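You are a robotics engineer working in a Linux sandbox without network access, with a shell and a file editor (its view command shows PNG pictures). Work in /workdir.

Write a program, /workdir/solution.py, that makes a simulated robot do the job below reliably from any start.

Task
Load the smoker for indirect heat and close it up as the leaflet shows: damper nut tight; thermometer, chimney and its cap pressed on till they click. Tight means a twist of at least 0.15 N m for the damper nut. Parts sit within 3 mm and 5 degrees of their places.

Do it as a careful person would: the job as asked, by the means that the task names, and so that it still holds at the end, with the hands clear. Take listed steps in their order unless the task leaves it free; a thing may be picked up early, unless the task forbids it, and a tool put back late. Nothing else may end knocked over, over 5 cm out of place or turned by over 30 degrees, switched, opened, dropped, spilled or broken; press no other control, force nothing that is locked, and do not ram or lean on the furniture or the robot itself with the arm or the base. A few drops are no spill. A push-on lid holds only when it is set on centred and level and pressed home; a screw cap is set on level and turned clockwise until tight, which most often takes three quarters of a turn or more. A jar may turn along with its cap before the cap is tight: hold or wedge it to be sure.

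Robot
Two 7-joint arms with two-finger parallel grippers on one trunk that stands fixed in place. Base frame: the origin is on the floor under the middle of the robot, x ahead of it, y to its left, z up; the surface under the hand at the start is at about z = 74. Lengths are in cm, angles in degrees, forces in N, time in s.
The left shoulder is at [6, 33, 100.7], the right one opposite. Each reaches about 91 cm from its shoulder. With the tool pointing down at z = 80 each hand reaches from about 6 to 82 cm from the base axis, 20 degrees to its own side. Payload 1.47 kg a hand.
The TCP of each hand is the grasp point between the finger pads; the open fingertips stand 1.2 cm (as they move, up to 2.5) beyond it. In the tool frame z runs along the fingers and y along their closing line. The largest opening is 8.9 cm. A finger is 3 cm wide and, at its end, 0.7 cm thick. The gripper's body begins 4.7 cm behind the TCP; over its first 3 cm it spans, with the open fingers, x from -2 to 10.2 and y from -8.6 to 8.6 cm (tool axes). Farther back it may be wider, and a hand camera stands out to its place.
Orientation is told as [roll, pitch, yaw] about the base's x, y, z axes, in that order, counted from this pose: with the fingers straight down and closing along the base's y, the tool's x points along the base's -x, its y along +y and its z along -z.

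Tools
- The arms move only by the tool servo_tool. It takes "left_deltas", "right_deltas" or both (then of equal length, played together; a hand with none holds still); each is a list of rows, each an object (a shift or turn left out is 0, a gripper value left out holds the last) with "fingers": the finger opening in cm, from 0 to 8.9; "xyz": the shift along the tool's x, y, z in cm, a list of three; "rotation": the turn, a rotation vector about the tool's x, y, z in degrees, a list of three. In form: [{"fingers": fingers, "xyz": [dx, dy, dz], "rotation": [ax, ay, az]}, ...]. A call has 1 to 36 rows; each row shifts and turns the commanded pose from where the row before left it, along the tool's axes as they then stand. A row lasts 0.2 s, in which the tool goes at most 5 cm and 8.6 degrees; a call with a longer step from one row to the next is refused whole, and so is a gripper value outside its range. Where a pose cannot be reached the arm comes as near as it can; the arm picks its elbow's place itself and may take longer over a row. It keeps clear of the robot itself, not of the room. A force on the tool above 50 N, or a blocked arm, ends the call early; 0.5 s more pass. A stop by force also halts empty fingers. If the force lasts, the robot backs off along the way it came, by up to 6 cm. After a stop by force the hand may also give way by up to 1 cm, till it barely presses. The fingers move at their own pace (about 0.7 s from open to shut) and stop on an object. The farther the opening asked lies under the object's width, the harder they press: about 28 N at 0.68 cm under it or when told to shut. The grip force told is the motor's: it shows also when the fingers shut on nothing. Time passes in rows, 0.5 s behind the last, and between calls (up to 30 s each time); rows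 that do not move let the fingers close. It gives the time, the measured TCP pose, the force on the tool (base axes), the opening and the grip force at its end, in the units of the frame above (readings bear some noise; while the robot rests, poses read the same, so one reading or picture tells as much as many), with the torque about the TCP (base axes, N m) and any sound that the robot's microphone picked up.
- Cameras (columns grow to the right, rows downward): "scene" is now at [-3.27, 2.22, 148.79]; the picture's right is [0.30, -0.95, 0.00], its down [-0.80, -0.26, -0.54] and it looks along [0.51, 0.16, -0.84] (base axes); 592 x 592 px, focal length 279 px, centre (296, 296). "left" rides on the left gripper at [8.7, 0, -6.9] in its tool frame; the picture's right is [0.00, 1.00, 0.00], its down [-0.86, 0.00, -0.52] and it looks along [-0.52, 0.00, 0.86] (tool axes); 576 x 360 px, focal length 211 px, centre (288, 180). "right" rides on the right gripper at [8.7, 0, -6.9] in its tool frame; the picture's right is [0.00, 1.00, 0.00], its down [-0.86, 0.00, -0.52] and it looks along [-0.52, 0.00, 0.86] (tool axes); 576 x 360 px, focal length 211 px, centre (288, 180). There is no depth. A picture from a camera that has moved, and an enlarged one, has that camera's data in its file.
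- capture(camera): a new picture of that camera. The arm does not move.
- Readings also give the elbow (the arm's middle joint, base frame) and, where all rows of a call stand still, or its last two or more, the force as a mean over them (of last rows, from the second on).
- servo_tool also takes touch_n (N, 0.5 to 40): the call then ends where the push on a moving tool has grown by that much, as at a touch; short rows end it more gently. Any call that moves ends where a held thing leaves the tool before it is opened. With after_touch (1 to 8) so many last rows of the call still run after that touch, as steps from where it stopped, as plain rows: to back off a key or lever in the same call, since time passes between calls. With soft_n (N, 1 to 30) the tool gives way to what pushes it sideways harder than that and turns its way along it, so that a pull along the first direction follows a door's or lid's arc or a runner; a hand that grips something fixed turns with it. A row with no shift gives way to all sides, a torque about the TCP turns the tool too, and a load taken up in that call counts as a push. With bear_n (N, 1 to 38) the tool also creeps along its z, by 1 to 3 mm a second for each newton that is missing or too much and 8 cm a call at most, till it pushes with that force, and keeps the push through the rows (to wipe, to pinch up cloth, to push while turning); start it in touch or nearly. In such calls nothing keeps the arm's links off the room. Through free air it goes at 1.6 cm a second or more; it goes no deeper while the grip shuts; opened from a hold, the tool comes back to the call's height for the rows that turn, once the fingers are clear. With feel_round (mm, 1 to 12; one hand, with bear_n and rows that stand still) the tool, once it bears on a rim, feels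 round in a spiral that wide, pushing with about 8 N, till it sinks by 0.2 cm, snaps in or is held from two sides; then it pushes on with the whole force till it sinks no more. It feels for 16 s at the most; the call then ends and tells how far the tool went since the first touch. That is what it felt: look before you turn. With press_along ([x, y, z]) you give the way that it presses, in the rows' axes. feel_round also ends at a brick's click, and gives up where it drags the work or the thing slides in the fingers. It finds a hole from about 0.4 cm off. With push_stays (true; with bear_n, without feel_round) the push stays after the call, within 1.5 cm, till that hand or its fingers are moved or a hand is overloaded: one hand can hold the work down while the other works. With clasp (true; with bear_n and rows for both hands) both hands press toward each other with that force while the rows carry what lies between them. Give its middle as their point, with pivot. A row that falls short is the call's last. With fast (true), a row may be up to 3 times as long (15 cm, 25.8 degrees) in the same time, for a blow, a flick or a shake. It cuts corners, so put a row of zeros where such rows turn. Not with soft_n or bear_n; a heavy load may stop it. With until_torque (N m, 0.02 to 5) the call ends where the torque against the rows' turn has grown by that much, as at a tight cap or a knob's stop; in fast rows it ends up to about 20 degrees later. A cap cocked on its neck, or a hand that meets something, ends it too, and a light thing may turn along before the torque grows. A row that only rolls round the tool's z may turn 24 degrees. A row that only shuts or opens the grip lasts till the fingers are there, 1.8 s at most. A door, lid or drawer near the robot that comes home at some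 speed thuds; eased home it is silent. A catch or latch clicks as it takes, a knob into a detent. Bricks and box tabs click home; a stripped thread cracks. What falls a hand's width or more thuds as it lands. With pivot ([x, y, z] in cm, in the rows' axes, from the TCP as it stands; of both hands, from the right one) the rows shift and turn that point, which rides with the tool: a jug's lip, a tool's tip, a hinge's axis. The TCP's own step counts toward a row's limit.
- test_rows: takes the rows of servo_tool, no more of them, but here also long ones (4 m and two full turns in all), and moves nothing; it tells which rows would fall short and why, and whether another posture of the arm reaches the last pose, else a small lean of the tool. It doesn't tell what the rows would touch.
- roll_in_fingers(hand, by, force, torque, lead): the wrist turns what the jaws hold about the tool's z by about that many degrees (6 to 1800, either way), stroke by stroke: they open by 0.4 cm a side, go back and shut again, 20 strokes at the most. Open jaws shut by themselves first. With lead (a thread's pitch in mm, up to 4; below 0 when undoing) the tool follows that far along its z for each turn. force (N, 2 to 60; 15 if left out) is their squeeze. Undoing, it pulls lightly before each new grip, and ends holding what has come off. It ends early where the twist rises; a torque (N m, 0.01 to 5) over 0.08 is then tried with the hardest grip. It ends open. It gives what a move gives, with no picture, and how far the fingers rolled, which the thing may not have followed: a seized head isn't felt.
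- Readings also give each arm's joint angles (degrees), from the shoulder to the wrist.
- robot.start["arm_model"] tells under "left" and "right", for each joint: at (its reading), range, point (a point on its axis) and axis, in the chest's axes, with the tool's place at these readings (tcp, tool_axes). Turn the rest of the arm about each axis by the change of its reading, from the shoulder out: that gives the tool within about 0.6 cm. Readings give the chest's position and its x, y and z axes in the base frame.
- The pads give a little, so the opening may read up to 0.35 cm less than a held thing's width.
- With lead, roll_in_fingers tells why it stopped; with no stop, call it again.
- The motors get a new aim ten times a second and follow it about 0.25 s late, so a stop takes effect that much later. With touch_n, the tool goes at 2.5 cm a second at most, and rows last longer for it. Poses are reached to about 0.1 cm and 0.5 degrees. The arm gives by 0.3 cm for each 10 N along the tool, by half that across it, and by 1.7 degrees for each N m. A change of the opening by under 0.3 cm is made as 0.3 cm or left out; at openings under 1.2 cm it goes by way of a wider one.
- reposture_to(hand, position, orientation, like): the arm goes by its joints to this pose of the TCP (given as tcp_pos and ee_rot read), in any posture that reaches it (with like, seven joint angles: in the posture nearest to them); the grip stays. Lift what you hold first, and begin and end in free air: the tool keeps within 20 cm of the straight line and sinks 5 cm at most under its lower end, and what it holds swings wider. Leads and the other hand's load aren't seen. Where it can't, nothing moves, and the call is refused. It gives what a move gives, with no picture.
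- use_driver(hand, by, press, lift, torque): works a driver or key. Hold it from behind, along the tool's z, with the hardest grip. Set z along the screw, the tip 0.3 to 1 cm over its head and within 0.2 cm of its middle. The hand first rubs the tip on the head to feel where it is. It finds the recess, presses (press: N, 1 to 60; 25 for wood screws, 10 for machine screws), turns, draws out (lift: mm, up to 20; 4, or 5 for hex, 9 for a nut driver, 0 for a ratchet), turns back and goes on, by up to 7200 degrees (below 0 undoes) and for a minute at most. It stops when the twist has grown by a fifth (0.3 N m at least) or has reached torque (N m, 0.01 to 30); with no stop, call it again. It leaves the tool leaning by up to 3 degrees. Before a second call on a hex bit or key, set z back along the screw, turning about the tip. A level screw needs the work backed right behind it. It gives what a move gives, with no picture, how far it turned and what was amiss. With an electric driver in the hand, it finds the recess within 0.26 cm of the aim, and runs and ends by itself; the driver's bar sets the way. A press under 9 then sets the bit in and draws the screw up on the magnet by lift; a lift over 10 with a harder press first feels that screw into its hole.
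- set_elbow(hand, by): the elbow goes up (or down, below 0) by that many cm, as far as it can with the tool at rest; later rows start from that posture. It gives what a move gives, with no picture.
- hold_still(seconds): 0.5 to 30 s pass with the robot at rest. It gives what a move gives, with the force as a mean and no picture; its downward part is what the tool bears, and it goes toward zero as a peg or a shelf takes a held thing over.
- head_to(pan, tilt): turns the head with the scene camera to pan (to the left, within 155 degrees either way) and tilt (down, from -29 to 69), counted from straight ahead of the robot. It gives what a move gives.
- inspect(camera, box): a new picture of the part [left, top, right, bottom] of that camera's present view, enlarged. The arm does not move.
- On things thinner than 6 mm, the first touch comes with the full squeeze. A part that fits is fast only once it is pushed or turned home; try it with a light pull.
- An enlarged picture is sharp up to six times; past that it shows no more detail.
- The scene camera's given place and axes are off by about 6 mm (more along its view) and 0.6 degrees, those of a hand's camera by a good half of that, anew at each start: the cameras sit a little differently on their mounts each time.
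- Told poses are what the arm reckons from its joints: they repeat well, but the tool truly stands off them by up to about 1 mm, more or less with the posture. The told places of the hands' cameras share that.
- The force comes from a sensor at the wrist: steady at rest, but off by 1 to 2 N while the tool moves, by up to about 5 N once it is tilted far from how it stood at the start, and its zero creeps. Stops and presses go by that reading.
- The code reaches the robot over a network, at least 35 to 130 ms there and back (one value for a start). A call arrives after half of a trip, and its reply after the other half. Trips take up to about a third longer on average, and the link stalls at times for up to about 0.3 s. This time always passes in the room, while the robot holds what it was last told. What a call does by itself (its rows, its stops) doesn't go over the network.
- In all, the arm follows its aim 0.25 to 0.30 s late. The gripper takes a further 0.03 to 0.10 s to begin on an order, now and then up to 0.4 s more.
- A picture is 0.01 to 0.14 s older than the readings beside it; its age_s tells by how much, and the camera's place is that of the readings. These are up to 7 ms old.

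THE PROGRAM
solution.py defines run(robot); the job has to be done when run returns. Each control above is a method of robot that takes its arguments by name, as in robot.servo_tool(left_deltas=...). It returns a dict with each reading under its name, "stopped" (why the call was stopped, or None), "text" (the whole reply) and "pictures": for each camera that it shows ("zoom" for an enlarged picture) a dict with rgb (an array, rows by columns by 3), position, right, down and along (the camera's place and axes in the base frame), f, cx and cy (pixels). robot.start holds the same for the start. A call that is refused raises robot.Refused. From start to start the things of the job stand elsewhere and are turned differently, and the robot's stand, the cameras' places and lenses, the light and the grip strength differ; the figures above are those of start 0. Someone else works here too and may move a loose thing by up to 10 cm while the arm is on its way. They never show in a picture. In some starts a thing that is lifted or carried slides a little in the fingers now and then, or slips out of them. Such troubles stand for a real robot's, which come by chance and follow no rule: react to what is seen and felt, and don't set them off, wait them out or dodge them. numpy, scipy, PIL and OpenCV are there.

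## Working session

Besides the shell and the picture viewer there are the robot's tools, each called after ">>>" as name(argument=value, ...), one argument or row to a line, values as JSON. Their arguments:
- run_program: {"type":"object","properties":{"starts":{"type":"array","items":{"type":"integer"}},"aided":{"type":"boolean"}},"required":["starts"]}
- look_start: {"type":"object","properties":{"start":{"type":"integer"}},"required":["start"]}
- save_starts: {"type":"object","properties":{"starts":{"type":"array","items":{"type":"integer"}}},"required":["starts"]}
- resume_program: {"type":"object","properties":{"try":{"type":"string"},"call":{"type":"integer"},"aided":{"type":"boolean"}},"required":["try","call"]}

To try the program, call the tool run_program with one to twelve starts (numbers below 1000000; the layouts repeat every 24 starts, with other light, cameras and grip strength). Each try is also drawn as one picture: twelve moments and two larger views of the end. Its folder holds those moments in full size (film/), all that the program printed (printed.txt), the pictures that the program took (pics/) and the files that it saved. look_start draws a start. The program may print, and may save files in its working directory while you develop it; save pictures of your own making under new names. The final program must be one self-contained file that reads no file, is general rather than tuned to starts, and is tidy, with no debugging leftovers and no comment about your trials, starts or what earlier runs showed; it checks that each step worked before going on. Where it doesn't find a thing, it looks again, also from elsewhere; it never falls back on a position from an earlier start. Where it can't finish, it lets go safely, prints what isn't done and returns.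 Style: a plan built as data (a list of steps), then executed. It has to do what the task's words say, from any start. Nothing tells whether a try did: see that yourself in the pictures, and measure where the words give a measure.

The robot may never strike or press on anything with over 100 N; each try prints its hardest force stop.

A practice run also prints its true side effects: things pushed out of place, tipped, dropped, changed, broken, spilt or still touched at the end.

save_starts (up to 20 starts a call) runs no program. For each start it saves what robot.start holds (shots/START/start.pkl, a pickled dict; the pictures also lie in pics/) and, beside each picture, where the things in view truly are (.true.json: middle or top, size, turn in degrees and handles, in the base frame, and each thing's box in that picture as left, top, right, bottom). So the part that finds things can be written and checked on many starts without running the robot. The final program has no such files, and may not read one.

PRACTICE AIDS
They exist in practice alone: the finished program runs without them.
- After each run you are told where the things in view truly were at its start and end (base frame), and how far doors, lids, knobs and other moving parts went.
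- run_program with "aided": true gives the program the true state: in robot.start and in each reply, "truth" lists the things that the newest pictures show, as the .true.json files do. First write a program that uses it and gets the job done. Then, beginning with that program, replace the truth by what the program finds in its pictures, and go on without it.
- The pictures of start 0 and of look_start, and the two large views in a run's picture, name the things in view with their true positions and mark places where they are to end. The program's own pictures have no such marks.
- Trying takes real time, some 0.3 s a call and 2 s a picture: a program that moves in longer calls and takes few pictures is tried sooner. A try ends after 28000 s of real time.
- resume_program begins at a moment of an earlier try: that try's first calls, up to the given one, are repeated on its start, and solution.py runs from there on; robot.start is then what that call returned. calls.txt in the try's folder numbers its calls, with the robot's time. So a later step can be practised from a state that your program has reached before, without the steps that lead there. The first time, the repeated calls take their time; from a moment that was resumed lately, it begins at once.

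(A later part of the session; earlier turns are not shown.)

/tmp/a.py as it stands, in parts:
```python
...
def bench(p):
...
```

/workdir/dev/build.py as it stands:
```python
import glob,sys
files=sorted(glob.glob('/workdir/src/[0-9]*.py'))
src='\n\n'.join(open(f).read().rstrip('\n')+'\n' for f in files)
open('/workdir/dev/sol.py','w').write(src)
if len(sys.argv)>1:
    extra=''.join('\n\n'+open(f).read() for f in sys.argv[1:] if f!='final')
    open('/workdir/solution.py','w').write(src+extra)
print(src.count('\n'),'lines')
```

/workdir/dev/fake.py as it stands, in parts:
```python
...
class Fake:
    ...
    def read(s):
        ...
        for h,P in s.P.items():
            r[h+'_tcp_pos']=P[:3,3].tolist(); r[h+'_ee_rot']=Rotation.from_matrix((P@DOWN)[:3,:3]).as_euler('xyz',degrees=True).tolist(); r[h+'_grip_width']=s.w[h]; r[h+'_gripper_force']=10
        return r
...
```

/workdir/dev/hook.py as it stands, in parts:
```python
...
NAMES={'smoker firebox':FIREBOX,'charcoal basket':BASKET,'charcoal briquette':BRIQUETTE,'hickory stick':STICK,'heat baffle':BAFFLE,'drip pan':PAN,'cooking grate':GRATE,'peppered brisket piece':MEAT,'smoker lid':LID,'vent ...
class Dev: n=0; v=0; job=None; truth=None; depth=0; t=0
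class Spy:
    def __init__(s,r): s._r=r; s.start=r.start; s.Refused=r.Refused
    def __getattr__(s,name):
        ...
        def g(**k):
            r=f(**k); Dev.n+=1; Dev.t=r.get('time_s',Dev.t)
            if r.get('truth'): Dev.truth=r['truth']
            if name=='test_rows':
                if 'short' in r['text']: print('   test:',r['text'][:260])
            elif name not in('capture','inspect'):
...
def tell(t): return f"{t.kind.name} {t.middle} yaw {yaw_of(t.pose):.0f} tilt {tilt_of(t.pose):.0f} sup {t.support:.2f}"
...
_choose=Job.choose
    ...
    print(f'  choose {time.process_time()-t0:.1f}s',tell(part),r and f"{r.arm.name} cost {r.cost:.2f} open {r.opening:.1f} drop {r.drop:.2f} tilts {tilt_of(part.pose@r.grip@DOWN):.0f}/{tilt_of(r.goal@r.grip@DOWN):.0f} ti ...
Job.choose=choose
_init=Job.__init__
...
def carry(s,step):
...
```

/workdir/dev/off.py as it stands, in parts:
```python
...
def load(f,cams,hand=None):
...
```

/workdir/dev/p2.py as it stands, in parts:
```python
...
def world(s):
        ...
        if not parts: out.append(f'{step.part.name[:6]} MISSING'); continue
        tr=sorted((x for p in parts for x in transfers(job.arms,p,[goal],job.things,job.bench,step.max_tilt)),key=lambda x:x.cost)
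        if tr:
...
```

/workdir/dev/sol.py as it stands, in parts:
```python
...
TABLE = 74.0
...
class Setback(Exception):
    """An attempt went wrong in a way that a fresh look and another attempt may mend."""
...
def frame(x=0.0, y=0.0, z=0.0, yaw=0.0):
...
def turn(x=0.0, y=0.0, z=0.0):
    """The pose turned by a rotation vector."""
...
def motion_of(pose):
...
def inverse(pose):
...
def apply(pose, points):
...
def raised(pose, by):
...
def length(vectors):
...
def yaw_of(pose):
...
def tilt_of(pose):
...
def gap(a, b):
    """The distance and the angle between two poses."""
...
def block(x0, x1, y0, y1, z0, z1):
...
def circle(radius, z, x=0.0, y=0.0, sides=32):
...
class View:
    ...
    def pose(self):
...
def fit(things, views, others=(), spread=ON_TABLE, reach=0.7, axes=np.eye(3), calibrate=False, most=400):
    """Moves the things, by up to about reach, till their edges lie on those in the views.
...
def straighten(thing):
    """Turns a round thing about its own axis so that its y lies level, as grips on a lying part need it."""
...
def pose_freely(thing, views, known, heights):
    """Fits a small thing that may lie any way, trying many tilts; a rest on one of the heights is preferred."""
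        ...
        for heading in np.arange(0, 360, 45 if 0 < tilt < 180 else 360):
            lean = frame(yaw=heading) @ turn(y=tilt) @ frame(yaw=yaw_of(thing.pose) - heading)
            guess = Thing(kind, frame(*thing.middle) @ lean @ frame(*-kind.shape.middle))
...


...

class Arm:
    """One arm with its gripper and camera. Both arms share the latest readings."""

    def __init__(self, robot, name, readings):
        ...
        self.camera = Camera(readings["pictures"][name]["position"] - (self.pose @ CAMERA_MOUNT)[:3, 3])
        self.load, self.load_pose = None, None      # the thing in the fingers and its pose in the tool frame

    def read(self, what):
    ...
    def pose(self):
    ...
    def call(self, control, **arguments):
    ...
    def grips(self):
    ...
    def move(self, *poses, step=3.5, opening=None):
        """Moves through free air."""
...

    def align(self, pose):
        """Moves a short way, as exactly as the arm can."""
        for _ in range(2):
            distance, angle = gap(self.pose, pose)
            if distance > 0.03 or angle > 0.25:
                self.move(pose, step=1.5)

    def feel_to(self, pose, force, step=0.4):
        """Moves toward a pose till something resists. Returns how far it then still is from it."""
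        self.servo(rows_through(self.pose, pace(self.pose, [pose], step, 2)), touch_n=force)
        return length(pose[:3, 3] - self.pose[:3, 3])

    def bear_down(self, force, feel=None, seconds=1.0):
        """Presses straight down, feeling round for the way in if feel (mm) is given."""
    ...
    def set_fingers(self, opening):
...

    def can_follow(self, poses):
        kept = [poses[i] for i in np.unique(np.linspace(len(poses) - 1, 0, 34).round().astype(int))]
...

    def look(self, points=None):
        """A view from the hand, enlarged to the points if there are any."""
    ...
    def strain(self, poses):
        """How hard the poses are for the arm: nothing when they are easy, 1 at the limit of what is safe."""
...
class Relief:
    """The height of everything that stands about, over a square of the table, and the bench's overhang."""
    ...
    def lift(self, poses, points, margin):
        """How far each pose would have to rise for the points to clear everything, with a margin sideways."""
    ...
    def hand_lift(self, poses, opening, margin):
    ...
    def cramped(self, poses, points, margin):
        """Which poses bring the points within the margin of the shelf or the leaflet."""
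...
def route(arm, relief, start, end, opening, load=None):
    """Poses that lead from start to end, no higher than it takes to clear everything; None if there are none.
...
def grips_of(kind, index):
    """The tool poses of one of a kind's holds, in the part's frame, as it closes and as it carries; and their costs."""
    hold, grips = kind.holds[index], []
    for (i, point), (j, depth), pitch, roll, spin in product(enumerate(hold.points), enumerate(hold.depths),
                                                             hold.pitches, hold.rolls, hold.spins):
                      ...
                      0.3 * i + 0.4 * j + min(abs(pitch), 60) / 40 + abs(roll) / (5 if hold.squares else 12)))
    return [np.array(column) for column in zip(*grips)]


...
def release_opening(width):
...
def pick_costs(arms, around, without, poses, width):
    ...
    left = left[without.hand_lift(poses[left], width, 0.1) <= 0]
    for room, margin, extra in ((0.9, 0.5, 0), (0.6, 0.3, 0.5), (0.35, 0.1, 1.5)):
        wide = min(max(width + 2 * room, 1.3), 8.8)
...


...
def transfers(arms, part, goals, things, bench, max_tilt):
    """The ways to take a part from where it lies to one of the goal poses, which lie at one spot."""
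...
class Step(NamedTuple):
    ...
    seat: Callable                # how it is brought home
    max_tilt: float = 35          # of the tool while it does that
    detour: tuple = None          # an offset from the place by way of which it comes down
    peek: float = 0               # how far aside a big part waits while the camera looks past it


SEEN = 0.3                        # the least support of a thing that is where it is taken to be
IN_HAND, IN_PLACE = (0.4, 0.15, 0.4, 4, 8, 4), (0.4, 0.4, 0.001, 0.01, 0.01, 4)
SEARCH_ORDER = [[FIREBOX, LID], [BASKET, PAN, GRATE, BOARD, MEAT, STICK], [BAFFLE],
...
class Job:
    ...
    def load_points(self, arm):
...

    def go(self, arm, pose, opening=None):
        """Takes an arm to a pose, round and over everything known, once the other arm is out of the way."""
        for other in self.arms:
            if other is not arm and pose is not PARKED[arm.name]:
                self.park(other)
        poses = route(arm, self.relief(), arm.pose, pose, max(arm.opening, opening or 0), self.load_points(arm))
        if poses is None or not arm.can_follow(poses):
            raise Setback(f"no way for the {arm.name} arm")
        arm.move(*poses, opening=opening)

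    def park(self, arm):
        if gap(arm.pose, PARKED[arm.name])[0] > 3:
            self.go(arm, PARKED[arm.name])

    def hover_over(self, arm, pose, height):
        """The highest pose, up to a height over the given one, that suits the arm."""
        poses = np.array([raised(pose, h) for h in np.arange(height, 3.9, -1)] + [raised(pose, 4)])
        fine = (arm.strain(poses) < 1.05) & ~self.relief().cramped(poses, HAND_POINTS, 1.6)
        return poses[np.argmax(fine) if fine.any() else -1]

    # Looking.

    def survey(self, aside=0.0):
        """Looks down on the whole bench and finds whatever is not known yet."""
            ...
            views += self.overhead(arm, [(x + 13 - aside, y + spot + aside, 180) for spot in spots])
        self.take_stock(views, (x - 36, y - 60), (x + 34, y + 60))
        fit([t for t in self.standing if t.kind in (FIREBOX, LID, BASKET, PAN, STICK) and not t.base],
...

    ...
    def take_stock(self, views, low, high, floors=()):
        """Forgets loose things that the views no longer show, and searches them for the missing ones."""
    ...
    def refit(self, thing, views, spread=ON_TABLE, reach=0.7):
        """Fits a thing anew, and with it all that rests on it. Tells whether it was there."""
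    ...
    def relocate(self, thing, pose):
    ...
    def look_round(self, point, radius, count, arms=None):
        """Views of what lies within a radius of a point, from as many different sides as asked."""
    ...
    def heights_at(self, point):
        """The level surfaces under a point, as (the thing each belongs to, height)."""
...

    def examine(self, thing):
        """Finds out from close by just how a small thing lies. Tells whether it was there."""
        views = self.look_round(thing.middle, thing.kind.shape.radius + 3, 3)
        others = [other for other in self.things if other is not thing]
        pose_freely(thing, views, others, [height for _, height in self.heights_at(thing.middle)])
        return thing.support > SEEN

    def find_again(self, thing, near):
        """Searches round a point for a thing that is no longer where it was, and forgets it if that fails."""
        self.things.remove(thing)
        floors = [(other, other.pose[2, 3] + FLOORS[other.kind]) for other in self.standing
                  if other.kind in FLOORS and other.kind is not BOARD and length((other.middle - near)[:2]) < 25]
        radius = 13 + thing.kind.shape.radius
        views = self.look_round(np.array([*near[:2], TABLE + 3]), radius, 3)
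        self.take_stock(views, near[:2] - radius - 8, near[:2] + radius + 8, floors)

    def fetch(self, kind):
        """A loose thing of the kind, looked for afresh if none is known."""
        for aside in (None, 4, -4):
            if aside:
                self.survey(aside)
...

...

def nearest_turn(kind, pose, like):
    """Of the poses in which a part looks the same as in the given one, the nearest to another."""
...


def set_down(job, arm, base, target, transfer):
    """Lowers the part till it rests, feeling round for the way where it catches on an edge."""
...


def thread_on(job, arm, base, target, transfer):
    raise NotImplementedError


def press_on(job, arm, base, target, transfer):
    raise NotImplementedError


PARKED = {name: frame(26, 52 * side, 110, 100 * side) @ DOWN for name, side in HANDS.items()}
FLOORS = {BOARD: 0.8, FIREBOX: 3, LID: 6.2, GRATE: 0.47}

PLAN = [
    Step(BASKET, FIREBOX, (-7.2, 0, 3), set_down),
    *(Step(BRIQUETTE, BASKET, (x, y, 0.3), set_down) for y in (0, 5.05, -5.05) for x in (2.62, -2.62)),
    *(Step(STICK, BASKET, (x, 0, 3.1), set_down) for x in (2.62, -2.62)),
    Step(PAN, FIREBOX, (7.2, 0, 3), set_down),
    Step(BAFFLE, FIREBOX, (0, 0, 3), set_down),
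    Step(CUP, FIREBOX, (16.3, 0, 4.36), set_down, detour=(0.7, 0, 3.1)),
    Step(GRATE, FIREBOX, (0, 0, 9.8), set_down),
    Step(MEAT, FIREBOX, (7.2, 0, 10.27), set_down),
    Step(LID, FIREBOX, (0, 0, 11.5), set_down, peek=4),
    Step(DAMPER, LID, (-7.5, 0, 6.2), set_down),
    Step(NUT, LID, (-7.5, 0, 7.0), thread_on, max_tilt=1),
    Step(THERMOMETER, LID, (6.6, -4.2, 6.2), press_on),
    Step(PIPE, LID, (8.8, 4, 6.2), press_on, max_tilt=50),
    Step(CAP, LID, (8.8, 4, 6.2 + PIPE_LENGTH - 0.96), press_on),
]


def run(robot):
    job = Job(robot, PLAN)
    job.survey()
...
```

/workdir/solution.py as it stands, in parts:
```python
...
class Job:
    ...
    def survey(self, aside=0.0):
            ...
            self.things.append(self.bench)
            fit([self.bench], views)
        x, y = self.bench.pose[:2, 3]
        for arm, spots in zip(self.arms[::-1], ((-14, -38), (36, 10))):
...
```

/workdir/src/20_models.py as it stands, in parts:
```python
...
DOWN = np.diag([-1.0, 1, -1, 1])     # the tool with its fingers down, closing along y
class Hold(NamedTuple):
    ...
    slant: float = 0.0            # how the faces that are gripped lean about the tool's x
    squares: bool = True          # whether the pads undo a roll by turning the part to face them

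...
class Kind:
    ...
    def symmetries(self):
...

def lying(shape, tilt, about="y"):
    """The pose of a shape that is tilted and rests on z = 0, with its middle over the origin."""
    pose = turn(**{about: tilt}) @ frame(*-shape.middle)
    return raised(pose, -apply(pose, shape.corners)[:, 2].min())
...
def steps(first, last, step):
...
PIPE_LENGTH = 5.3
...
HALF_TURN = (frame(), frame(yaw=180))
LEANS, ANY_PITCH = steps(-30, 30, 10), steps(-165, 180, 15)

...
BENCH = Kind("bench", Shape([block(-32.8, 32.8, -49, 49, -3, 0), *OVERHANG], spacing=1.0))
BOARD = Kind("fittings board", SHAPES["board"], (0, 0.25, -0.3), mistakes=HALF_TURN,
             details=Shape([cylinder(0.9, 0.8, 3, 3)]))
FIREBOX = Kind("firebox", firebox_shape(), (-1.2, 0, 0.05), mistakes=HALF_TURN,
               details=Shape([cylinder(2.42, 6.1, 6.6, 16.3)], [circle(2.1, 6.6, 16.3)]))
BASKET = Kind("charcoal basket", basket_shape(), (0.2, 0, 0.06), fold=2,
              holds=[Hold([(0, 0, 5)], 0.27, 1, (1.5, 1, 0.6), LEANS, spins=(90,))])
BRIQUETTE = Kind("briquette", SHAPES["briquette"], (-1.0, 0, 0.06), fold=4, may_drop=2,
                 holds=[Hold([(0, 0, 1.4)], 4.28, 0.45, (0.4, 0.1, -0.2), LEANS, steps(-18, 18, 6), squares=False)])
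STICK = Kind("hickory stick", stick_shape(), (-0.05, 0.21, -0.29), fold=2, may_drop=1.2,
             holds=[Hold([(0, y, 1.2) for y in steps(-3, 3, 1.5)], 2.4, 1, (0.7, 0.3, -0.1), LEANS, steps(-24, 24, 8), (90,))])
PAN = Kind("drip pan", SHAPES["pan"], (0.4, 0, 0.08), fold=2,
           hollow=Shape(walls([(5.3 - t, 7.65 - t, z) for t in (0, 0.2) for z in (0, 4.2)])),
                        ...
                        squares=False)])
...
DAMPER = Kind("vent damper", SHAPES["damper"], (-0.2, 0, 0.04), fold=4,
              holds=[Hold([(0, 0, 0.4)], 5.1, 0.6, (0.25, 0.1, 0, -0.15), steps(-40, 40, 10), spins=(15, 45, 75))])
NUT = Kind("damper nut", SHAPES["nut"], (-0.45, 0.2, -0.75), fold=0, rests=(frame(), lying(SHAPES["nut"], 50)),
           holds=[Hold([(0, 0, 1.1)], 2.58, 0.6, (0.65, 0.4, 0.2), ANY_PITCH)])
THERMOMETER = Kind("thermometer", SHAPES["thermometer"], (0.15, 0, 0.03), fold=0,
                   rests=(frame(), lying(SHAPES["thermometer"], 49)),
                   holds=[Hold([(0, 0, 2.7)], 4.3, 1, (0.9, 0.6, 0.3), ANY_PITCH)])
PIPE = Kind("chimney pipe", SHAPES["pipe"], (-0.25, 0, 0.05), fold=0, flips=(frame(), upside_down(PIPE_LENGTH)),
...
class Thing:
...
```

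```bash
cd /workdir; python - <<'E'
p='src/20_models.py'; s=open(p).read()
s=s.replace('''    squares: bool = True ''','''    sides: tuple = (0,)           # how far beside the middle of the pads the point lies
    squares: bool = True ''')
s=s.replace('''[(0, y, 1.2) for y in steps(-3, 3, 1.5)], 2.4''','''[(0, y, 1.2) for y in (0, 1.8, -1.8, 3.6, -3.6)], 2.4''')
s=s.replace('''LEANS, ANY_PITCH = steps(-30, 30, 10), steps(-165, 180, 15)''','''LEANS, ANY_PITCH, ANY_SIDE = steps(-30, 30, 10), steps(-165, 180, 15), (0, 0.8, -0.8)''')
s=s.replace('''(0.25, 0.1, 0, -0.15), steps(-40, 40, 10), spins=(15, 45, 75))''','''(0.25, 0.1, -0.05), steps(-40, 40, 10), spins=(15, 45, 75), sides=ANY_SIDE)''')
s=s.replace('''(0.65, 0.4, 0.2), ANY_PITCH)''','''(0.65, 0.3, 0), ANY_PITCH, sides=ANY_SIDE)''')
s=s.replace('''(0.9, 0.6, 0.3), ANY_PITCH)''','''(0.9, 0.6, 0.3), ANY_PITCH)''')
s=s.replace('''def lying(shape, tilt, about="y"):''','''def lying(shape, tilt):''').replace("turn(**{about: tilt})","turn(y=tilt)")
open(p,'w').write(s)

p='src/50_planning.py'; s=open(p).read()
a=s.index('    for (i, point), (j, depth), pitch, roll, spin in'); b=s.index("    return [np.array(column)")
s=s[:a]+'''    for (i, point), (j, depth), pitch, roll, spin, side in product(enumerate(hold.points), enumerate(hold.depths),
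                                                                   hold.pitches, hold.rolls, hold.spins, hold.sides):
        if side * pitch * SIDE_SIGN >= 0 and (pitch or not side):
            square = frame(*point, spin) @ DOWN @ turn(x=hold.slant) @ turn(y=pitch)
            inward = frame(side, 0, depth - fingertip(hold.width))
            closing = square @ turn(x=roll) @ inward
            cost = 0.2 * i + 0.4 * j + min(abs(pitch), 60) / 40 + abs(roll) / (5 if hold.squares else 12) + abs(side)
            grips.append((closing, square @ inward if hold.squares else closing, cost))
'''.replace(' * SIDE_SIGN','')+s[b:]
s=s.replace('''((0.9, 0.5, 0), (0.6, 0.3, 0.5), (0.35, 0.1, 1.5))''','''((0.9, 0.5, 0), (0.6, 0.3, 0.5), (1.3, 0.3, 0.7), (0.35, 0.1, 1.5), (0.9, 0.1, 1.5))''')
open(p,'w').write(s)

p='src/40_arm.py'; s=open(p).read()
s=s.replace('''        self.load, self.load_pose = None, None      # the thing in the fingers and its pose in the tool frame
''','''        self.load = None              # the thing in the fingers
        self.load_pose = None         # its pose in the tool frame
        self.load_seen = None         # and what the camera made of that pose
''')
a=s.index('    def align('); b=s.index('    def feel_to')
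s=s[:a]+'''    def align(self, pose):
        """Moves a short way, as exactly as the arm can."""
        for _ in range(3):
            distance, angle = gap(self.pose, pose)
            if angle > 0.6:
                self.move(pose, step=1.5)
            elif distance > 0.05:
                self.move(frame(*(pose - self.pose)[:3, 3]) @ self.pose, step=1.5)

'''+s[b:]
open(p,'w').write(s)

p='src/60_job.py'; s=open(p).read()
a=s.index('    def fetch('); b=s.index('def nearest_turn')
s=s[:a]+'''    def loose(self, kind):
        """The things of a kind that no step has placed yet, looked for afresh if none is known."""
        for aside in (None, 4, -4):
            if aside:
                self.survey(aside)
            found = [thing for thing in self.things if thing.kind is kind and thing not in self.placed.values()]
            if found:
                return found
        raise Setback(f"no {kind.name} to be seen")

    # Planning.

    def options(self, parts, goals, max_tilt):
        found = [transfer for part in parts for transfer in transfers(self.arms, part, goals, self.things, self.bench, max_tilt)]
        return sorted(found, key=lambda transfer: transfer.cost + 0.3 * self.parked(transfer.arm))

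    def choose(self, parts, goals, max_tilt):
        """The best transfer of one of the parts to one of the goals that an arm can follow, or None."""
        relief, refused = self.relief(), []
        for transfer in self.options(parts, goals, max_tilt):
            arm, part = transfer.arm, transfer.part
            pick, place = part.pose @ transfer.grip, transfer.goal @ transfer.carry
            if len(refused) == 15 or any(arm is other and max(gap(pick, a)[1], gap(place, b)[1]) < 18 for other, a, b in refused):
                continue
            self.make_way(arm)
            above_pick, above_place = self.hover_over(arm, pick, 7), self.hover_over(arm, place, 7)
            there = route(arm, relief, arm.pose, above_pick, transfer.opening)
            onward = route(arm, relief, above_pick, above_place, transfer.hold.width,
                           apply(inverse(transfer.carry), part.kind.shape.surface))
            if there and onward and arm.can_follow([*there, pick]) and arm.can_follow([*there, *onward, place]):
                return transfer
            refused.append((arm, pick, place))
        return None

    def free_spots(self, part):
        """Free places on the bench that lie well apart, those in easy reach of both arms first."""
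        relief = Relief([t for t in self.standing if t is not part], self.bench, (55, 10), 90, 0.5)
        spots = np.array([self.bench.pose @ frame(x, y) for x, y in product(range(-30, 18, 2), range(-46, 47, 2))])
        radius = length((part.kind.shape.corners - part.kind.shape.middle)[:, :2]).max()
        inside = np.all(np.abs((inverse(self.bench.pose) @ spots)[:, :2, 3]) < (32.8 - radius - 2, 49 - radius - 2), axis=1)
        room = np.vstack([circle(r, 0.1, sides=32) for r in np.arange(0.5, radius + 2)])
        spots = spots[inside & (relief.lift(spots, room, 1) <= 0)]
        costs = length(spots[:, :2, 3] - (40, 0)) + 3 * relief.lift(spots, circle(radius + 5, 0), 2)
        chosen = []
        for spot in spots[np.argsort(costs)]:
            if all(gap(spot, other)[0] > 9 for other in chosen):
                chosen.append(spot)
        return chosen

    def staging(self, part, goal, max_tilt):
        """A transfer that sets a part down where and how it can be gripped for its goal, or at least elsewhere."""
        spots, resting = self.free_spots(part)[:6], []
        for spot, rest in product(spots, part.kind.rests):
            yaws = (0,) if part.kind.fold == 0 and not tilt_of(rest) else range(0, 360 // (part.kind.fold or 1), 45)
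            resting.append([spot @ frame(yaw=yaw) @ rest for yaw in yaws])
        others = [thing for thing in self.things if thing is not part]
        for poses in resting:
            if self.options([part], poses, 70):
                trials = [Thing(part.kind, pose) for pose in poses]
                useful = [t.pose for t in trials if transfers(self.arms, t, [goal], [*others, t], self.bench, max_tilt)]
                transfer = useful and self.choose([part], useful, 70)
                if transfer:
                    return transfer
        raise Setback(f"no way to grip the {part.kind.name}")

    # Handling.

    def look_at(self, arm, thing):
        return arm.look(apply(thing.pose, thing.kind.shape.middle + 1.4 * (thing.kind.shape.hull - thing.kind.shape.middle)))

    def pick(self, transfer):
        arm, part, hold = transfer.arm, transfer.part, transfer.hold
        planned = part.pose
        self.go(arm, self.hover_over(arm, planned @ transfer.grip, 7), transfer.opening)
        for height in (2.5, 0):
            if not self.refit(part, [self.look_at(arm, part)], reach=0.6):
                self.find_again(part)
                raise Setback(f"the {part.kind.name} is not where it was")
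            if part.kind.fold == 0:
                part.pose = nearest_turn(part.kind, part.pose, planned)
            target = raised(part.pose @ transfer.grip, height)
            arm.align(raised(target, arm.pose[2, 3] - target[2, 3]))
            if arm.feel_to(target, 4) > 0.3:
                arm.move(raised(arm.pose, 5), step=2)
                raise Setback(f"the fingers met something on their way to the {part.kind.name}")
        arm.align(target)
        arm.set_fingers(hold.width - hold.squeeze)
        if not arm.grips() or abs(arm.opening - hold.width) > 0.4:
            arm.set_fingers(transfer.opening)
            arm.move(raised(arm.pose, 6), step=2)
            self.find_again(part)
            raise Setback(f"the fingers did not close on the {part.kind.name} as they should")
        arm.load, part.base = part, None
        arm.load_pose = arm.load_seen = inverse(transfer.carry)
        if np.allclose(transfer.grip, transfer.carry):
            slack = (inverse(arm.pose) @ part.pose - arm.load_pose)[:3, 3]
            arm.load_pose = arm.load_seen = frame(slack[0], 0, slack[2]) @ arm.load_pose
            arm.load_seen = self.fit_load(arm, self.look_at(arm, part))[0]
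        arm.move(raised(arm.pose, 1), step=0.5)
        arm.move(raised(arm.pose, 3), step=1.5)
        self.check_load(arm, self.look_at(arm, part))

    def fit_load(self, arm, view):
        """The pose in the tool frame that a view gives the part in the fingers, and whether it showed at all."""
        others = [thing for thing in self.things if thing is not arm.load]
        for spread, reach in ((IN_HAND, 0.6), (SLID, 1.8)):
            trial = Thing(arm.load.kind, view.tool @ arm.load_seen)
            fit([trial], [view], others, spread, reach, view.tool[:3, :3])
            if trial.support > SEEN:
                return nearest_turn(trial.kind, inverse(view.tool) @ trial.pose, arm.load_seen), True
        return arm.load_seen, False

    def check_load(self, arm, view):
        """Finds out whether the part has slid in the fingers, and how far."""
        seen, _ = self.fit_load(arm, view)
        middle = frame(*arm.load.kind.shape.middle)
        distance, angle = gap(arm.load_seen @ middle, seen @ middle)
        if distance > 0.15 or angle > 1 + 4 / arm.load.kind.shape.radius:
            arm.load_pose, arm.load_seen = seen @ inverse(arm.load_seen) @ arm.load_pose, seen
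            arm.load.pose = arm.pose @ arm.load_pose

    def bring(self, step, base, transfer):
        """Carries the part in hand to just over its place."""
        arm, landing = transfer.arm, Landing(self, step, base, transfer)
        clear = self.relief().lift(landing.tool(0, step.detour)[None], self.load_points(arm), 1)[0] + 1.5
        above = self.hover_over(arm, landing.tool(0, step.detour), max(clear, 5))
        self.go(arm, above @ frame(-step.peek))
        landing.sight()
        arm.align(landing.tool(above[2, 3] - landing.tool()[2, 3], step.detour))
        return landing

    def let_go(self, arm):
        part, arm.load = arm.load, None
        arm.set_fingers(release_opening(arm.opening))
        arm.move(raised(arm.pose, 2), step=0.7)
        arm.move(self.hover_over(arm, arm.pose, 6), step=2)
        return part

    def set_aside(self, transfer):
        """Sets the part in hand down on the bench, at the transfer's goal."""
        set_down(self.bring(Step(transfer.part.kind, BENCH, (), set_down), self.bench, transfer))
        part = self.let_go(transfer.arm)
        part.pose = transfer.goal
        self.refit(part, [self.look_at(transfer.arm, part)])

    def offset(self, step, part):
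        """How far and by what angle a part is off its place."""
        goal = nearest_turn(part.kind, part.base.pose @ frame(*step.place), part.pose)
        return length(apply(goal, part.kind.shape.middle) - part.middle), gap(goal, part.pose)[1]

    def verify(self, arm, step, part):
        part.pose = nearest_turn(part.kind, part.base.pose @ frame(*step.place), part.pose)
        seen = self.refit(part, [self.look_at(arm, part)], IN_PLACE, 0.4)
        distance, angle = self.offset(step, part)
        print(f"{part.kind.name}: {10 * distance:.1f} mm and {angle:.1f} degrees off its place")
        return seen

    def attempt(self, step):
        base = next(thing for thing in self.things if thing.kind is step.onto)
        parts, goal = self.loose(step.part), base.pose @ frame(*step.place)
        for _ in range(3):
            if len(step.part.rests) > 1 or step.part is DAMPER:
                self.examine(parts[0])
            transfer = self.choose(parts, [goal], step.max_tilt)
            if transfer:
                break
            transfer = self.staging(parts[0], goal, step.max_tilt)
            self.pick(transfer)
            self.set_aside(transfer)
        else:
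            raise Setback(f"no way to bring the {step.part.name} to its place")
        self.pick(transfer)
        step.seat(self.bring(step, base, transfer))
        self.let_go(transfer.arm).base = base
        self.placed[step] = transfer.part
        self.verify(transfer.arm, step, transfer.part)

    def carry_out(self, step):
        for _ in range(4):
            try:
                return self.attempt(step)
            except Setback as setback:
                print(f"{step.part.name}: {setback}")
                for arm in self.arms:
                    if arm.load:
                        part = self.let_go(arm)
                        self.find_again(part)


class Landing:
    """The last stretch of a carried part's way to its place."""

    def __init__(self, job, step, base, transfer):
        self.job, self.step, self.base, self.transfer = job, step, base, transfer
        self.arm, self.part = transfer.arm, transfer.part
        self.seat = inverse(base.pose) @ transfer.goal

    def tool(self, height=0.0, aside=(0, 0)):
        """The tool's pose when the part is at a height over its place, and aside from it along the base's axes."""
        goal = self.base.pose @ frame(*aside[:2]) @ self.seat
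        if self.part.kind.fold == 0:
            goal = nearest_turn(self.part.kind, goal, self.base.pose @ self.seat @ self.transfer.carry @ self.arm.load_pose)
        return raised(goal @ inverse(self.arm.load_pose), self.transfer.drop + height)

    @property
    def height(self):
        """How high the part is over its place."""
        return self.arm.pose[2, 3] - self.tool()[2, 3]

    def sight(self):
        """Looks at the part in hand and at what it goes onto, in one view."""
        job, part = self.job, self.part
        near = np.vstack([apply(part.pose, part.kind.shape.hull), part.middle + block(-6, 6, -6, 6, -5, -5)])
        view = self.arm.look(near if part.kind.small else None)
        job.check_load(self.arm, view)
        chain = [] if self.base is job.bench else [self.base]
        while chain and chain[0].base:
            chain.insert(0, chain[0].base)
        if chain and not any([job.refit(thing, [view], IN_PLACE, 0.4) for thing in chain]):
            raise Setback(f"the {self.base.kind.name} is not where it was")

    def lower(self, height, aside=(0, 0), step=0.16):
        """Lowers the part to a height over its place, or till it touches. Tells whether it got there."""
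        self.arm.align(self.tool(self.height, aside))
        if self.height > height:
            self.arm.feel_to(self.tool(height, aside), 3, step)
        return self.height < max(height, 0) + 0.25

    def approach(self, height):
        """Comes down to a height from which the camera has a last, close look."""
        if self.height > height + 1 and self.lower(height, self.step.detour, 0.4) and not self.step.peek:
            self.sight()


'''+s[b:]
a=s.index('def set_down('); b=s.index('def thread_on')
s=s[:a]+'''def set_down(landing):
    """Lowers the part till it rests, shifting it a little where it catches on an edge."""
    landing.approach(landing.step.entry + 0.6)
    for nudge in NUDGES:
        if landing.lower(0 if landing.transfer.drop else -0.3, nudge):
            return
        landing.arm.move(raised(landing.arm.pose, 0.5), step=0.5)
        landing.job.check_load(landing.arm, landing.job.look_at(landing.arm, landing.part))
    raise Setback(f"the {landing.part.kind.name} does not go down")


def slip_on(landing):
    """Lowers the part onto a pin or into a hole, feeling round for the way where it catches."""
    landing.approach(landing.step.entry + 0.8)
    for _ in range(3):
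        if landing.lower(-0.3):
            return
        landing.arm.bear_down(6, feel=4)
        if landing.height < landing.step.entry - 0.3:
            landing.arm.feel_to(raised(landing.arm.pose, -landing.height - 0.3), 3, 0.16)
            if landing.height < 0.25:
                return
        landing.arm.move(landing.tool(landing.step.entry + 0.8), step=0.5)
        landing.sight()
    raise Setback(f"the {landing.part.kind.name} does not go down")


'''+s[b:]
s=s.replace("def thread_on(job, arm, base, target, transfer):","def thread_on(landing):").replace("def press_on(job, arm, base, target, transfer):","def press_on(landing):")
s=s.replace('''    max_tilt: float = 35          # of the tool while it does that
    detour: tuple = None          # an offset from the place by way of which it comes down
''','''    entry: float = 0              # the height over its place at which it has to fit in
    max_tilt: float = 35          # of the tool while it does that
    detour: tuple = (0, 0)        # how far aside it comes down to that height
''')
s=s.replace('''IN_HAND, IN_PLACE = (0.4, 0.15, 0.4, 4, 8, 4), (0.4, 0.4, 0.001, 0.01, 0.01, 4)''','''IN_HAND, SLID = (0.3, 0.08, 0.3, 2, 6, 2), (1, 0.2, 1, 4, 25, 4)
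IN_PLACE = (0.4, 0.4, 0.001, 0.01, 0.01, 4)
NUDGES = [(0, 0), (0, 0.13), (0, -0.13), (0, 0.27), (0, -0.27), (0.2, 0), (-0.2, 0),
          *product((0.25, -0.25), (0.2, -0.2)), (0, 0.42), (0, -0.42)]''')
a=s.index('    def go('); b=s.index('    def hover_over')
s=s[:a]+'''    def go(self, arm, pose, opening=None):
        """Takes an arm to a pose, round and over everything known, once the other arm is out of the way."""
        if pose is not PARKED[arm.name]:
            self.make_way(arm)
        poses = route(arm, self.relief(), arm.pose, pose, max(arm.opening, opening or 0), self.load_points(arm))
        if poses is None or not arm.can_follow(poses):
            raise Setback(f"no way for the {arm.name} arm")
        arm.move(*poses, opening=opening)

    def make_way(self, arm):
        for other in self.arms:
            if other is not arm:
                self.park(other)

    def parked(self, arm):
        return gap(arm.pose, PARKED[arm.name])[0] < 3

    def park(self, arm):
        if not self.parked(arm):
            self.go(arm, PARKED[arm.name])
            arm.unwind()

'''+s[b:]
a=s.index('    def examine('); b=s.index('    def loose(')
s=s[:a]+'''    def examine(self, thing):
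        """Finds out from close by just how a small thing lies."""
        views = self.look_round(thing.middle, thing.kind.shape.radius + 3, 3)
        others = [other for other in self.things if other is not thing]
        pose_freely(thing, views, others, [height for _, height in self.heights_at(thing.middle)])
        if thing.support < SEEN:
            self.find_again(thing)
            raise Setback(f"the {thing.kind.name} is not where it was")

    def find_again(self, thing):
        """Searches round the place of a thing that is no longer there, and forgets it if that fails."""
        near = thing.middle
        self.things.remove(thing)
        floors = [(other, other.pose[2, 3] + FLOORS[other.kind]) for other in self.standing
                  if other.kind in FLOORS and other.kind is not BOARD and length((other.middle - near)[:2]) < 25]
        radius = 13 + thing.kind.shape.radius
        views = self.look_round(np.array([*near[:2], TABLE + 3]), radius, 3)
        self.take_stock(views, near[:2] - radius - 8, near[:2] + radius + 8, floors)

'''+s[b:]
s=s.replace('''        self.take_stock(views, (x - 36''','''        fit([self.bench], views)
        self.take_stock(views, (x - 36''')
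a=s.index('PLAN = ['); b=s.index('def run(')
s=s[:a]+'''PLAN = [
    Step(BASKET, FIREBOX, (-7.2, 0, 3), set_down, 6.8),
    *(Step(BRIQUETTE, BASKET, (x, y, 0.3), set_down, 1.3)
      for x, y in ((-2.62, 0), (2.62, 0), (-2.62, 5.05), (-2.62, -5.05), (2.62, 5.05), (2.62, -5.05))),
    *(Step(STICK, BASKET, (x, 0, 3.1), set_down) for x in (-2.62, 2.62)),
    Step(PAN, FIREBOX, (7.2, 0, 3), set_down, 6.8),
    Step(BAFFLE, FIREBOX, (0, 0, 3), set_down, 6.8),
    Step(CUP, FIREBOX, (16.3, 0, 4.36), slip_on, 2.3, detour=(0.7, 0)),
    Step(GRATE, FIREBOX, (0, 0, 9.8), set_down, 2.5),
    Step(MEAT, FIREBOX, (7.2, 0, 10.27), set_down),
    Step(LID, FIREBOX, (0, 0, 11.5), set_down, 0.8, peek=4),
    Step(DAMPER, LID, (-7.5, 0, 6.2), slip_on, 2.1),
    Step(NUT, LID, (-7.5, 0, 7.0), thread_on, 1.3, max_tilt=1),
    Step(THERMOMETER, LID, (6.6, -4.2, 6.2), press_on, 2.0),
    Step(PIPE, LID, (8.8, 4, 6.2), press_on, 1.3, max_tilt=50),
    Step(CAP, LID, (8.8, 4, 6.2 + PIPE_LENGTH - 0.96), press_on, 1.0),
]


'''+s[b:]
open(p,'w').write(s)

p='src/40_arm.py'; s=open(p).read()
s=s.replace('''    def can_follow(''','''    def unwind(self):
        """Brings the elbow back up where a long reach has left the arm in an awkward posture."""
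        if self.read("elbow")[2] < 118 or np.abs(self.read("joint angles")[:3]).max() > 100:
            self.call("reposture_to", hand=self.name, position=self.read("tcp_pos"), orientation=self.read("ee_rot"), like=AT_EASE)

    def can_follow(''')
s=s.replace('''class Arm:
''','''AT_EASE = [10, -50, -30, 127, -23, 97, -95]


class Arm:
''')
open(p,'w').write(s)
E
python dev/build.py; python - <<'E'
import sys; sys.path.insert(0,'/workdir/dev')
from sol import *
g,c,k=grips_of(DAMPER,0)
for P in g:
    t=apply(P,[[1.5,0,fingertip(5.1)],[-1.5,0,fingertip(5.1)]])
    if abs(tilt_of(P@DOWN)-30)<1 and abs(yaw_of(P@DOWN)-15)<3: print(t.round(2).tolist())
E
```

```text
1767 lines
[[-1.13, -0.3, -0.57], [1.38, 0.37, 0.93]]
[[-0.46, -0.12, -0.17], [2.04, 0.55, 1.33]]
[[-1.38, -0.37, 0.93], [1.13, 0.3, -0.57]]
[[-2.04, -0.55, 1.33], [0.46, 0.12, -0.17]]
[[-1.21, -0.32, -0.44], [1.3, 0.35, 1.06]]
[[-0.54, -0.14, -0.04], [1.97, 0.53, 1.46]]
[[-1.3, -0.35, 1.06], [1.21, 0.32, -0.44]]
[[-1.97, -0.53, 1.46], [0.54, 0.14, -0.04]]
[[-1.28, -0.34, -0.31], [1.23, 0.33, 1.19]]
[[-0.61, -0.16, 0.09], [1.9, 0.51, 1.59]]
[[-1.23, -0.33, 1.19], [1.28, 0.34, -0.31]]
[[-1.9, -0.51, 1.59], [0.61, 0.16, 0.09]]
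```

```bash
cd /workdir; sed -i 's/(0.25, 0.1, -0.05), steps(-40, 40, 10)/(0.25, 0.05, -0.15), steps(-40, 40, 10)/; s/(0, 0.8, -0.8)/(0, 0.9, -0.9)/' src/20_models.py; python - <<'E'
p='dev/hook.py'; s=open(p).read()
a=s.index('def choose('); b=s.index('Job.choose=choose')
s=s[:a]+'''def choose(s,parts,goals,mt):
    t0=time.process_time(); r=_choose(s,parts,goals,mt); part=r.part if r else parts[0]
    print(f'  choose {time.process_time()-t0:.1f}s',tell(part),r and f"{r.arm.name} cost {r.cost:.2f} open {r.opening:.1f} drop {r.drop:.2f} tilts {tilt_of(part.pose@r.grip@DOWN):.0f}/{tilt_of(r.goal@r.carry@DOWN):.0f} tip{apply(r.grip,[0,0,fingertip(r.hold.width)])} to {r.goal[:3,3]}"); return r
_check=Job.check_load
def check(s,arm,view):
    t=arm.load; m=t.kind.shape.middle; a=apply(arm.load_pose,m); p0=arm.load_pose; Dev.depth+=1
    try: seen=s.fit_load(arm,view); s0=arm.load_seen; _check(s,arm,view)
    finally: Dev.depth-=1
    c=[x for x in Dev.truth or [] if NAMES.get(x['name']) is t.kind]; tr=''
    if c:
        x=min(c,key=lambda x:length(np.array(x['centre'])-t.middle)); tr=f" | true{apply(inverse(view.tool),x['centre'])} tilt {x['tilt']} (est {tilt_of(t.pose):.0f})"
    print(f"  load v{view.id} {t.kind.name} at{apply(arm.load_pose,m)} seen d{apply(seen[0],m)-apply(s0,m)} r{motion_of(seen[0]@inverse(s0))[3:].round(1)} {'' if seen[1] else 'UNSEEN'} {'SLID' if p0 is not arm.load_pose else ''}{tr}")
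Job.check_load=check
'''+s[b:]
s=s.replace('''            if r.get('truth'): Dev.truth=r['truth']
''','''            if r.get('truth'):
                Dev.truth=r['truth']; watch()
''')
s=s.replace('class Spy:','''LAST={}
def watch():
    held=[a.load.kind for a in Dev.job.arms if a.load] if Dev.job else []
    for x in Dev.truth:
        k=NAMES.get(x['name']); c=np.array(x['centre']); old=LAST.setdefault(x['name'],[]); most={BRIQUETTE:6,STICK:2}.get(k,1)
        if not k: continue
        d=[length(c-o) for o in old]
        if k in held: LAST[x['name']]=[]
        elif len(old)<most and min(d,default=9)>1: old.append(c)
        elif d and min(d)>0.35:
            seen=[np.array(y['centre']) for y in Dev.truth if y['name']==x['name']]
            i=min(range(len(old)),key=lambda i:d[i]+99*any(length(old[i]-q)<.35 for q in seen))
            print(f"  TRUTH moved {x['name']} {old[i]} -> {c} tilt {x['tilt']} call {Dev.n}"); old[i]=c
class Spy:''')
open(p,'w').write(s)
p='dev/p2.py'; s=open(p).read()
a=s.index("        tr=sorted(")
s=s[:a]+'''        nm=step.part.name.split()[-1][:5]
        for k in range(3):
            x=job.choose(parts,[goal],step.max_tilt)
            if x: break
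            try: y=job.staging(parts[0],goal,step.max_tilt)
            except Setback: break
            out.append(f'{nm} STAGE {y.arm.name[0]} c{y.cost:.1f} t{tilt_of(y.part.pose@y.grip@DOWN):.0f}/{tilt_of(y.goal@y.carry@DOWN):.0f}'); y.part.pose=y.goal; straighten(y.part)
        if x:
            part=x.part
            if x.cost>3 and part.kind is not BRIQUETTE or x.drop>1.6: out.append(f'{nm} {x.arm.name[0]} c{x.cost:.1f}'+(f' d{x.drop:.1f}' if x.drop else '')+f' t{tilt_of(part.pose@x.grip@DOWN):.0f}/{tilt_of(x.goal@x.carry@DOWN):.0f}')
        else: part=parts[0]; out.append(f'{step.part.name} NONE {part.middle.round(0)} tilt {tilt_of(part.pose):.0f}')
        job.relocate(part,goal); part.base=base; used.append(part)
    print(s,round(time.time()-t0),'; '.join(out),flush=True)
'''
open(p,'w').write(s)
p='dev/fake.py'; s=open(p).read()
s=s.replace("r[h+'_gripper_force']=10","r[h+'_gripper_force']=10; r[h+'_elbow']=[0,0,125]; r[h+'_joint angles']=[0]*7")
open(p,'w').write(s)
E
cat > dev/p2.sh <<'E'
cd /workdir; python dev/build.py >/dev/null; cd dev; export OMP_NUM_THREADS=1; (python p2.py 0 1 2 3 4 5 > /tmp/a.txt 2>&1 & python p2.py 6 7 8 9 10 11 > /tmp/b.txt 2>&1; wait); cat /tmp/a.txt /tmp/b.txt
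E
sh dev/p2.sh
```

```text
0 7 stick l c4.9 d1.1 t0/0; stick l c7.7 t24/0; dampe STAGE r c5.9 t30/30; nut STAGE l c7.5 t45/45; pipe l c4.4 t45/45
1 5 briqu r c7.0 d1.6 t10/10; stick l c5.0 d1.1 t0/0; stick l c7.4 t19/10; cup l c6.5 t30/30; dampe r c6.3 t30/30; damper nut NONE [70. 19. 75.] tilt 0; pipe l c4.1 t45/45
2 5 stick l c5.0 d1.1 t0/0; stick l c9.2 t24/0; dampe l c5.5 t20/20; nut STAGE l c2.1 t15/15; pipe l c5.5 t60/30
3 8 stick l c4.9 d1.1 t0/0; stick l c5.5 t16/0; cup STAGE l c0.9 t15/15; therm STAGE r c2.6 t26/26; chimney pipe NONE [66.  3. 76.] tilt 90
4 7 stick l c4.7 d1.1 t0/0; stick r c4.6 t21/20; grease cup NONE [71. 48. 76.] tilt 0; pipe STAGE l c5.3 t30/60; cap r c6.6 t30/30
5 7 briqu STAGE l c7.1 t27/27; stick l c4.8 d1.1 t0/0; stick r c5.3 t16/0; dampe l c4.2 t20/20; nut STAGE r c0.1 t0/0; chimney pipe NONE [65. 21. 76.] tilt 90
6 8 briqu l c10.3 d1.9 t20/20; stick l c5.6 d1.1 t0/0; hickory stick NONE [32. 25. 75.] tilt 0; dampe l c5.0 t20/20; nut STAGE r c2.8 t30/30; chimney pipe NONE [59.  9. 76.] tilt 90
7 10 stick l c4.8 d1.1 t0/0; stick l c4.7 t21/20; grease cup NONE [68. 30. 76.] tilt 0; dampe r c5.0 t30/30; nut STAGE r c4.3 t5/45; pipe STAGE l c3.4 t30/0; pipe r c4.4 t45/45; cap l c4.0 t30/30
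8 11 briquette NONE [64. 25. 75.] tilt 0; stick l c5.0 d1.1 t0/0; stick l c3.0 t8/0; vent damper NONE [75. 11. 74.] tilt 0; nut STAGE r c5.3 t45/45; pipe l c5.4 t45/45
9 5 briqu r c7.6 d1.6 t10/10; stick l c4.9 d1.1 t0/0; stick l c7.9 t24/0; cup l c9.4 t30/30; dampe STAGE r c9.1 t40/40; nut STAGE l c4.5 t15/15; therm l c3.8 t49/0; pipe l c5.1 t45/45
10 6 stick l c4.8 d1.1 t0/0; stick l c3.0 t8/0; cup l c5.4 t30/30; nut STAGE r c1.3 t15/15; chimney pipe NONE [73. 27. 76.] tilt 90
11 17 stick r c4.8 d1.1 t0/0; stick l c3.1 t0/0; cup STAGE l c5.8 t45/45; nut STAGE l c5.6 t30/30; chimney pipe NONE [85. 32. 76.] tilt 90
```

```bash
cd /workdir; cat > dev/p3.py <<'E'
"""why infeasible: p3.py layout:step ..."""
from p2 import *
for arg in sys.argv[1:]:
    s,i,*near=map(int,arg.split(':')); job=Job(Fake(),PLAN); job.things=world(s); job.bench=job.things[0]; used=[]
    part=min((t for t in job.things if t.kind is PLAN[i].part),key=lambda t:length(t.middle[:2]-(near or [0,0])))
    for step in PLAN[:i]:
        base=next(t for t in job.things if t.kind is step.onto); p=next(t for t in job.things if t.kind is step.part and t not in used and t is not part)
        job.relocate(p,base.pose@frame(*step.place)); p.base=base; used.append(p)
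    step=PLAN[i]; base=next(t for t in job.things if t.kind is step.onto); goal=base.pose@frame(*step.place); kind=part.kind
    box=next(t for t in job.things if t.kind is FIREBOX)
    print(arg,kind.name,part.middle,'yaw',round(yaw_of(part.pose)),'axis',part.pose[:3,2],'in box',apply(inverse(box.pose),part.middle),'box',box.pose[:2,3],round(yaw_of(box.pose)),'shelf x',round(job.bench.pose[0,3]+21.9,1),'y',job.bench.pose[1,3].round(),'goal',goal[:3,3])
    print('   near',[(t.kind.name[:8],(t.middle-part.middle)[:2].round().tolist()) for t in job.things[1:] if t is not part and not t.base and length(t.middle-part.middle)<t.kind.shape.radius+8])
    others=[t for t in job.things if t is not part]
    around,without=(Relief(g,job.bench,part.middle,32,.1) for g in (job.things,others)); there=Relief(others,job.bench,goal[:3,3],32,.1)
    for h,hold in enumerate(kind.holds):
        cl,ca,_=grips_of(kind,h)
        for nm,P,rel,w,mt in(('pick',part.pose@(kind.symmetries[None]@cl[:,None]).reshape(-1,4,4),around,hold.width+.7,70),('place',goal@(kind.symmetries[None]@ca[:,None]).reshape(-1,4,4),there,release_opening(hold.width),step.max_tilt)):
            P=P[tilt_of(P@DOWN)<=mt]; lift=np.min([rel.hand_lift(P,x,.1) for x in((w,w+1.1) if nm=='pick' else (w,))],axis=0); cr=rel.cramped(P,HAND_POINTS,1)|rel.cramped(raised(P,4),HAND_POINTS,1); cr0=rel.cramped(P,HAND_POINTS,.4)|rel.cramped(raised(P,2),HAND_POINTS,.4)
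            st=np.array([a.strain(P) for a in job.arms]); ok=(lift<=0)
            f=lambda m:st[:,m].min(1).round(2) if m.any() else None
            print('  ',nm,len(P),'clear',ok.sum(),f(ok),'+shelf',(ok&~cr).sum(),f(ok&~cr),'tight shelf',f(ok&~cr0),'best lift reachable',lift[(st.min(0)<1)&~cr].min(initial=99).round(2))
E
cd dev; python p3.py 1:16 3:18 5:18 6:18 10:18 11:18 4:11 7:11 6:8:32:25 8:6:64:25 8:15
```

```text
1:16 damper nut [69.88 19.19 74.8 ] yaw 0 axis [-0. -0.  1.] in box [-2.32 14.05  0.8 ] box [55.78 17.2 ] -91 shelf x 83.5 y 17.0 goal [55.95 24.7  92.5 ]
   near [('firebox', [-14.0, -4.0])]
   pick 1224 clear 114 [1.11 2.8 ] +shelf 25 [1.11 3.24] tight shelf [1.11 3.24] best lift reachable 4.83
   place 72 clear 72 [0.   2.38] +shelf 72 [0.   2.38] tight shelf [0.   2.38] best lift reachable -1.03
3:18 chimney pipe [66.5   2.8  75.95] yaw -168 axis [0.98 0.21 0.  ] in box [ 0.26 15.98  1.95] box [50.52  3.03] -90 shelf x 78.4 y 2.0 goal [54.54 -5.76 91.7 ]
   near [('firebox', [-16.0, -2.0])]
   pick 1848 clear 88 [0.12 0.42] +shelf 0 None tight shelf [0.12 0.42] best lift reachable 0.32
   place 2016 clear 1868 [0. 0.] +shelf 1868 [0. 0.] tight shelf [0. 0.] best lift reachable -3.37
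5:18 chimney pipe [65.   20.7  75.95] yaw 117 axis [ 0.45 -0.89  0.  ] in box [-7.71 14.46  1.95] box [50.54 12.98] -90 shelf x 78.6 y 12.0 goal [54.55  4.18 91.7 ]
   near [('firebox', [-14.0, -10.0])]
   pick 1848 clear 34 [1.05 2.09] +shelf 6 [1.05 3.26] tight shelf [1.05 3.26] best lift reachable 0.21
   place 2016 clear 1870 [0. 0.] +shelf 1870 [0. 0.] tight shelf [0. 0.] best lift reachable -3.37
6:18 chimney pipe [59.3   8.6  75.95] yaw -108 axis [0.31 0.95 0.  ] in box [ 9.78 13.92  1.95] box [45.18 18.09] -89 shelf x 73.3 y 17.0 goal [49.36  9.38 91.7 ]
   near [('firebox', [-14.0, 7.0])]
   pick 1848 clear 8 [1.44 1.87] +shelf 0 None tight shelf None best lift reachable 2.58
   place 2016 clear 1870 [0. 0.] +shelf 1870 [0. 0.] tight shelf [0. 0.] best lift reachable -3.37
10:18 chimney pipe [72.6  26.7  75.95] yaw 168 axis [ 0.98 -0.21  0.  ] in box [-13.69  22.09   1.95] box [50.51 13.02] -90 shelf x 78.0 y 12.0 goal [54.5   4.22 91.7 ]
   near []
   pick 1848 clear 212 [0.   2.29] +shelf 31 [1.61 2.91] tight shelf [0.26 2.91] best lift reachable 2.24
   place 2016 clear 1870 [0. 0.] +shelf 1870 [0. 0.] tight shelf [0. 0.] best lift reachable -3.37
11:18 chimney pipe [85.1  31.8  75.95] yaw -127 axis [0.6 0.8 0. ] in box [-28.85  34.6    1.95] box [50.47  2.98] -90 shelf x 78.2 y 2.0 goal [54.46 -5.82 91.7 ]
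   near []
   pick 1848 clear 35 [0.56 3.15] +shelf 4 [0.79 5.45] tight shelf [0.79 5.45] best lift reachable -0.13
   place 2016 clear 1870 [0. 0.] +shelf 1870 [0. 0.] tight shelf [0. 0.] best lift reachable -3.37
4:11 grease cup [70.58 47.95 76.25] yaw 1 axis [-0.  0.  1.] in box [13.88 35.9   2.25] box [55.84 12.39] -1 shelf x 73.2 y 7.0 goal [72.13 12.   78.36]
   near []
   pick 864 clear 526 [0.   3.38] +shelf 488 [0.   3.38] tight shelf [0.   3.38] best lift reachable -4.06
   place 480 clear 8 [0.96 2.59] +shelf 0 None tight shelf None best lift reachable 3.54
7:11 grease cup [67.58 30.46 76.25] yaw 1 axis [-0.  0.  1.] in box [11.2  17.03  2.25] box [60.98 11.17] 14 shelf x 78.4 y 12.0 goal [76.77 15.24 78.36]
   near [('lid', [-15.0, 12.0]), ('firebox', [-4.0, -19.0]), ('chimney ', [8.0, 7.0])]
   pick 864 clear 232 [0.  2.5] +shelf 205 [0.  2.5] tight shelf [0.  2.5] best lift reachable -4.06
   place 480 clear 8 [1.51 3.45] +shelf 0 None tight shelf None best lift reachable 3.38
6:8:32:25 hickory stick [32.05 24.75 75.2 ] yaw 3 axis [0. 0. 1.] in box [ -6.92 -12.99   1.2 ] box [45.18 18.09] -89 shelf x 73.3 y 17.0 goal [45.09 22.67 80.1 ]
   near [('firebox', [13.0, -9.0])]
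   pick 1470 clear 0 None +shelf 0 None tight shelf None best lift reachable 2.61
   place 1470 clear 301 [0. 0.] +shelf 301 [0. 0.] tight shelf [0. 0.] best lift reachable -1.4
8:6:64:25 briquette [64.08 24.96 75.4 ] yaw -4 axis [ 0. -0.  1.] in box [-6.96 13.6   1.4 ] box [50.48 18.  ] -90 shelf x 78.1 y 17.0 goal [45.43 22.58 77.3 ]
   near [('firebox', [-14.0, -9.0])]
   pick 588 clear 42 [0.68 2.9 ] +shelf 11 [0.68 2.9 ] tight shelf [0.68 2.9 ] best lift reachable -0.98
   place 588 clear 0 None +shelf 0 None tight shelf None best lift reachable 0.42
8:15 vent damper [74.57 10.91 74.4 ] yaw 77 axis [0. 0. 1.] in box [ 7.09 24.09  0.4 ] box [50.48 18.  ] -90 shelf x 78.1 y 17.0 goal [50.48 25.5  91.7 ]
   near [('firebox', [-24.0, 5.0])]
   pick 612 clear 382 [0.   0.83] +shelf 12 [0.21 0.88] tight shelf [0.13 0.83] best lift reachable -0.46
   place 468 clear 276 [0. 0.] +shelf 276 [0. 0.] tight shelf [0. 0.] best lift reachable -0.54
```

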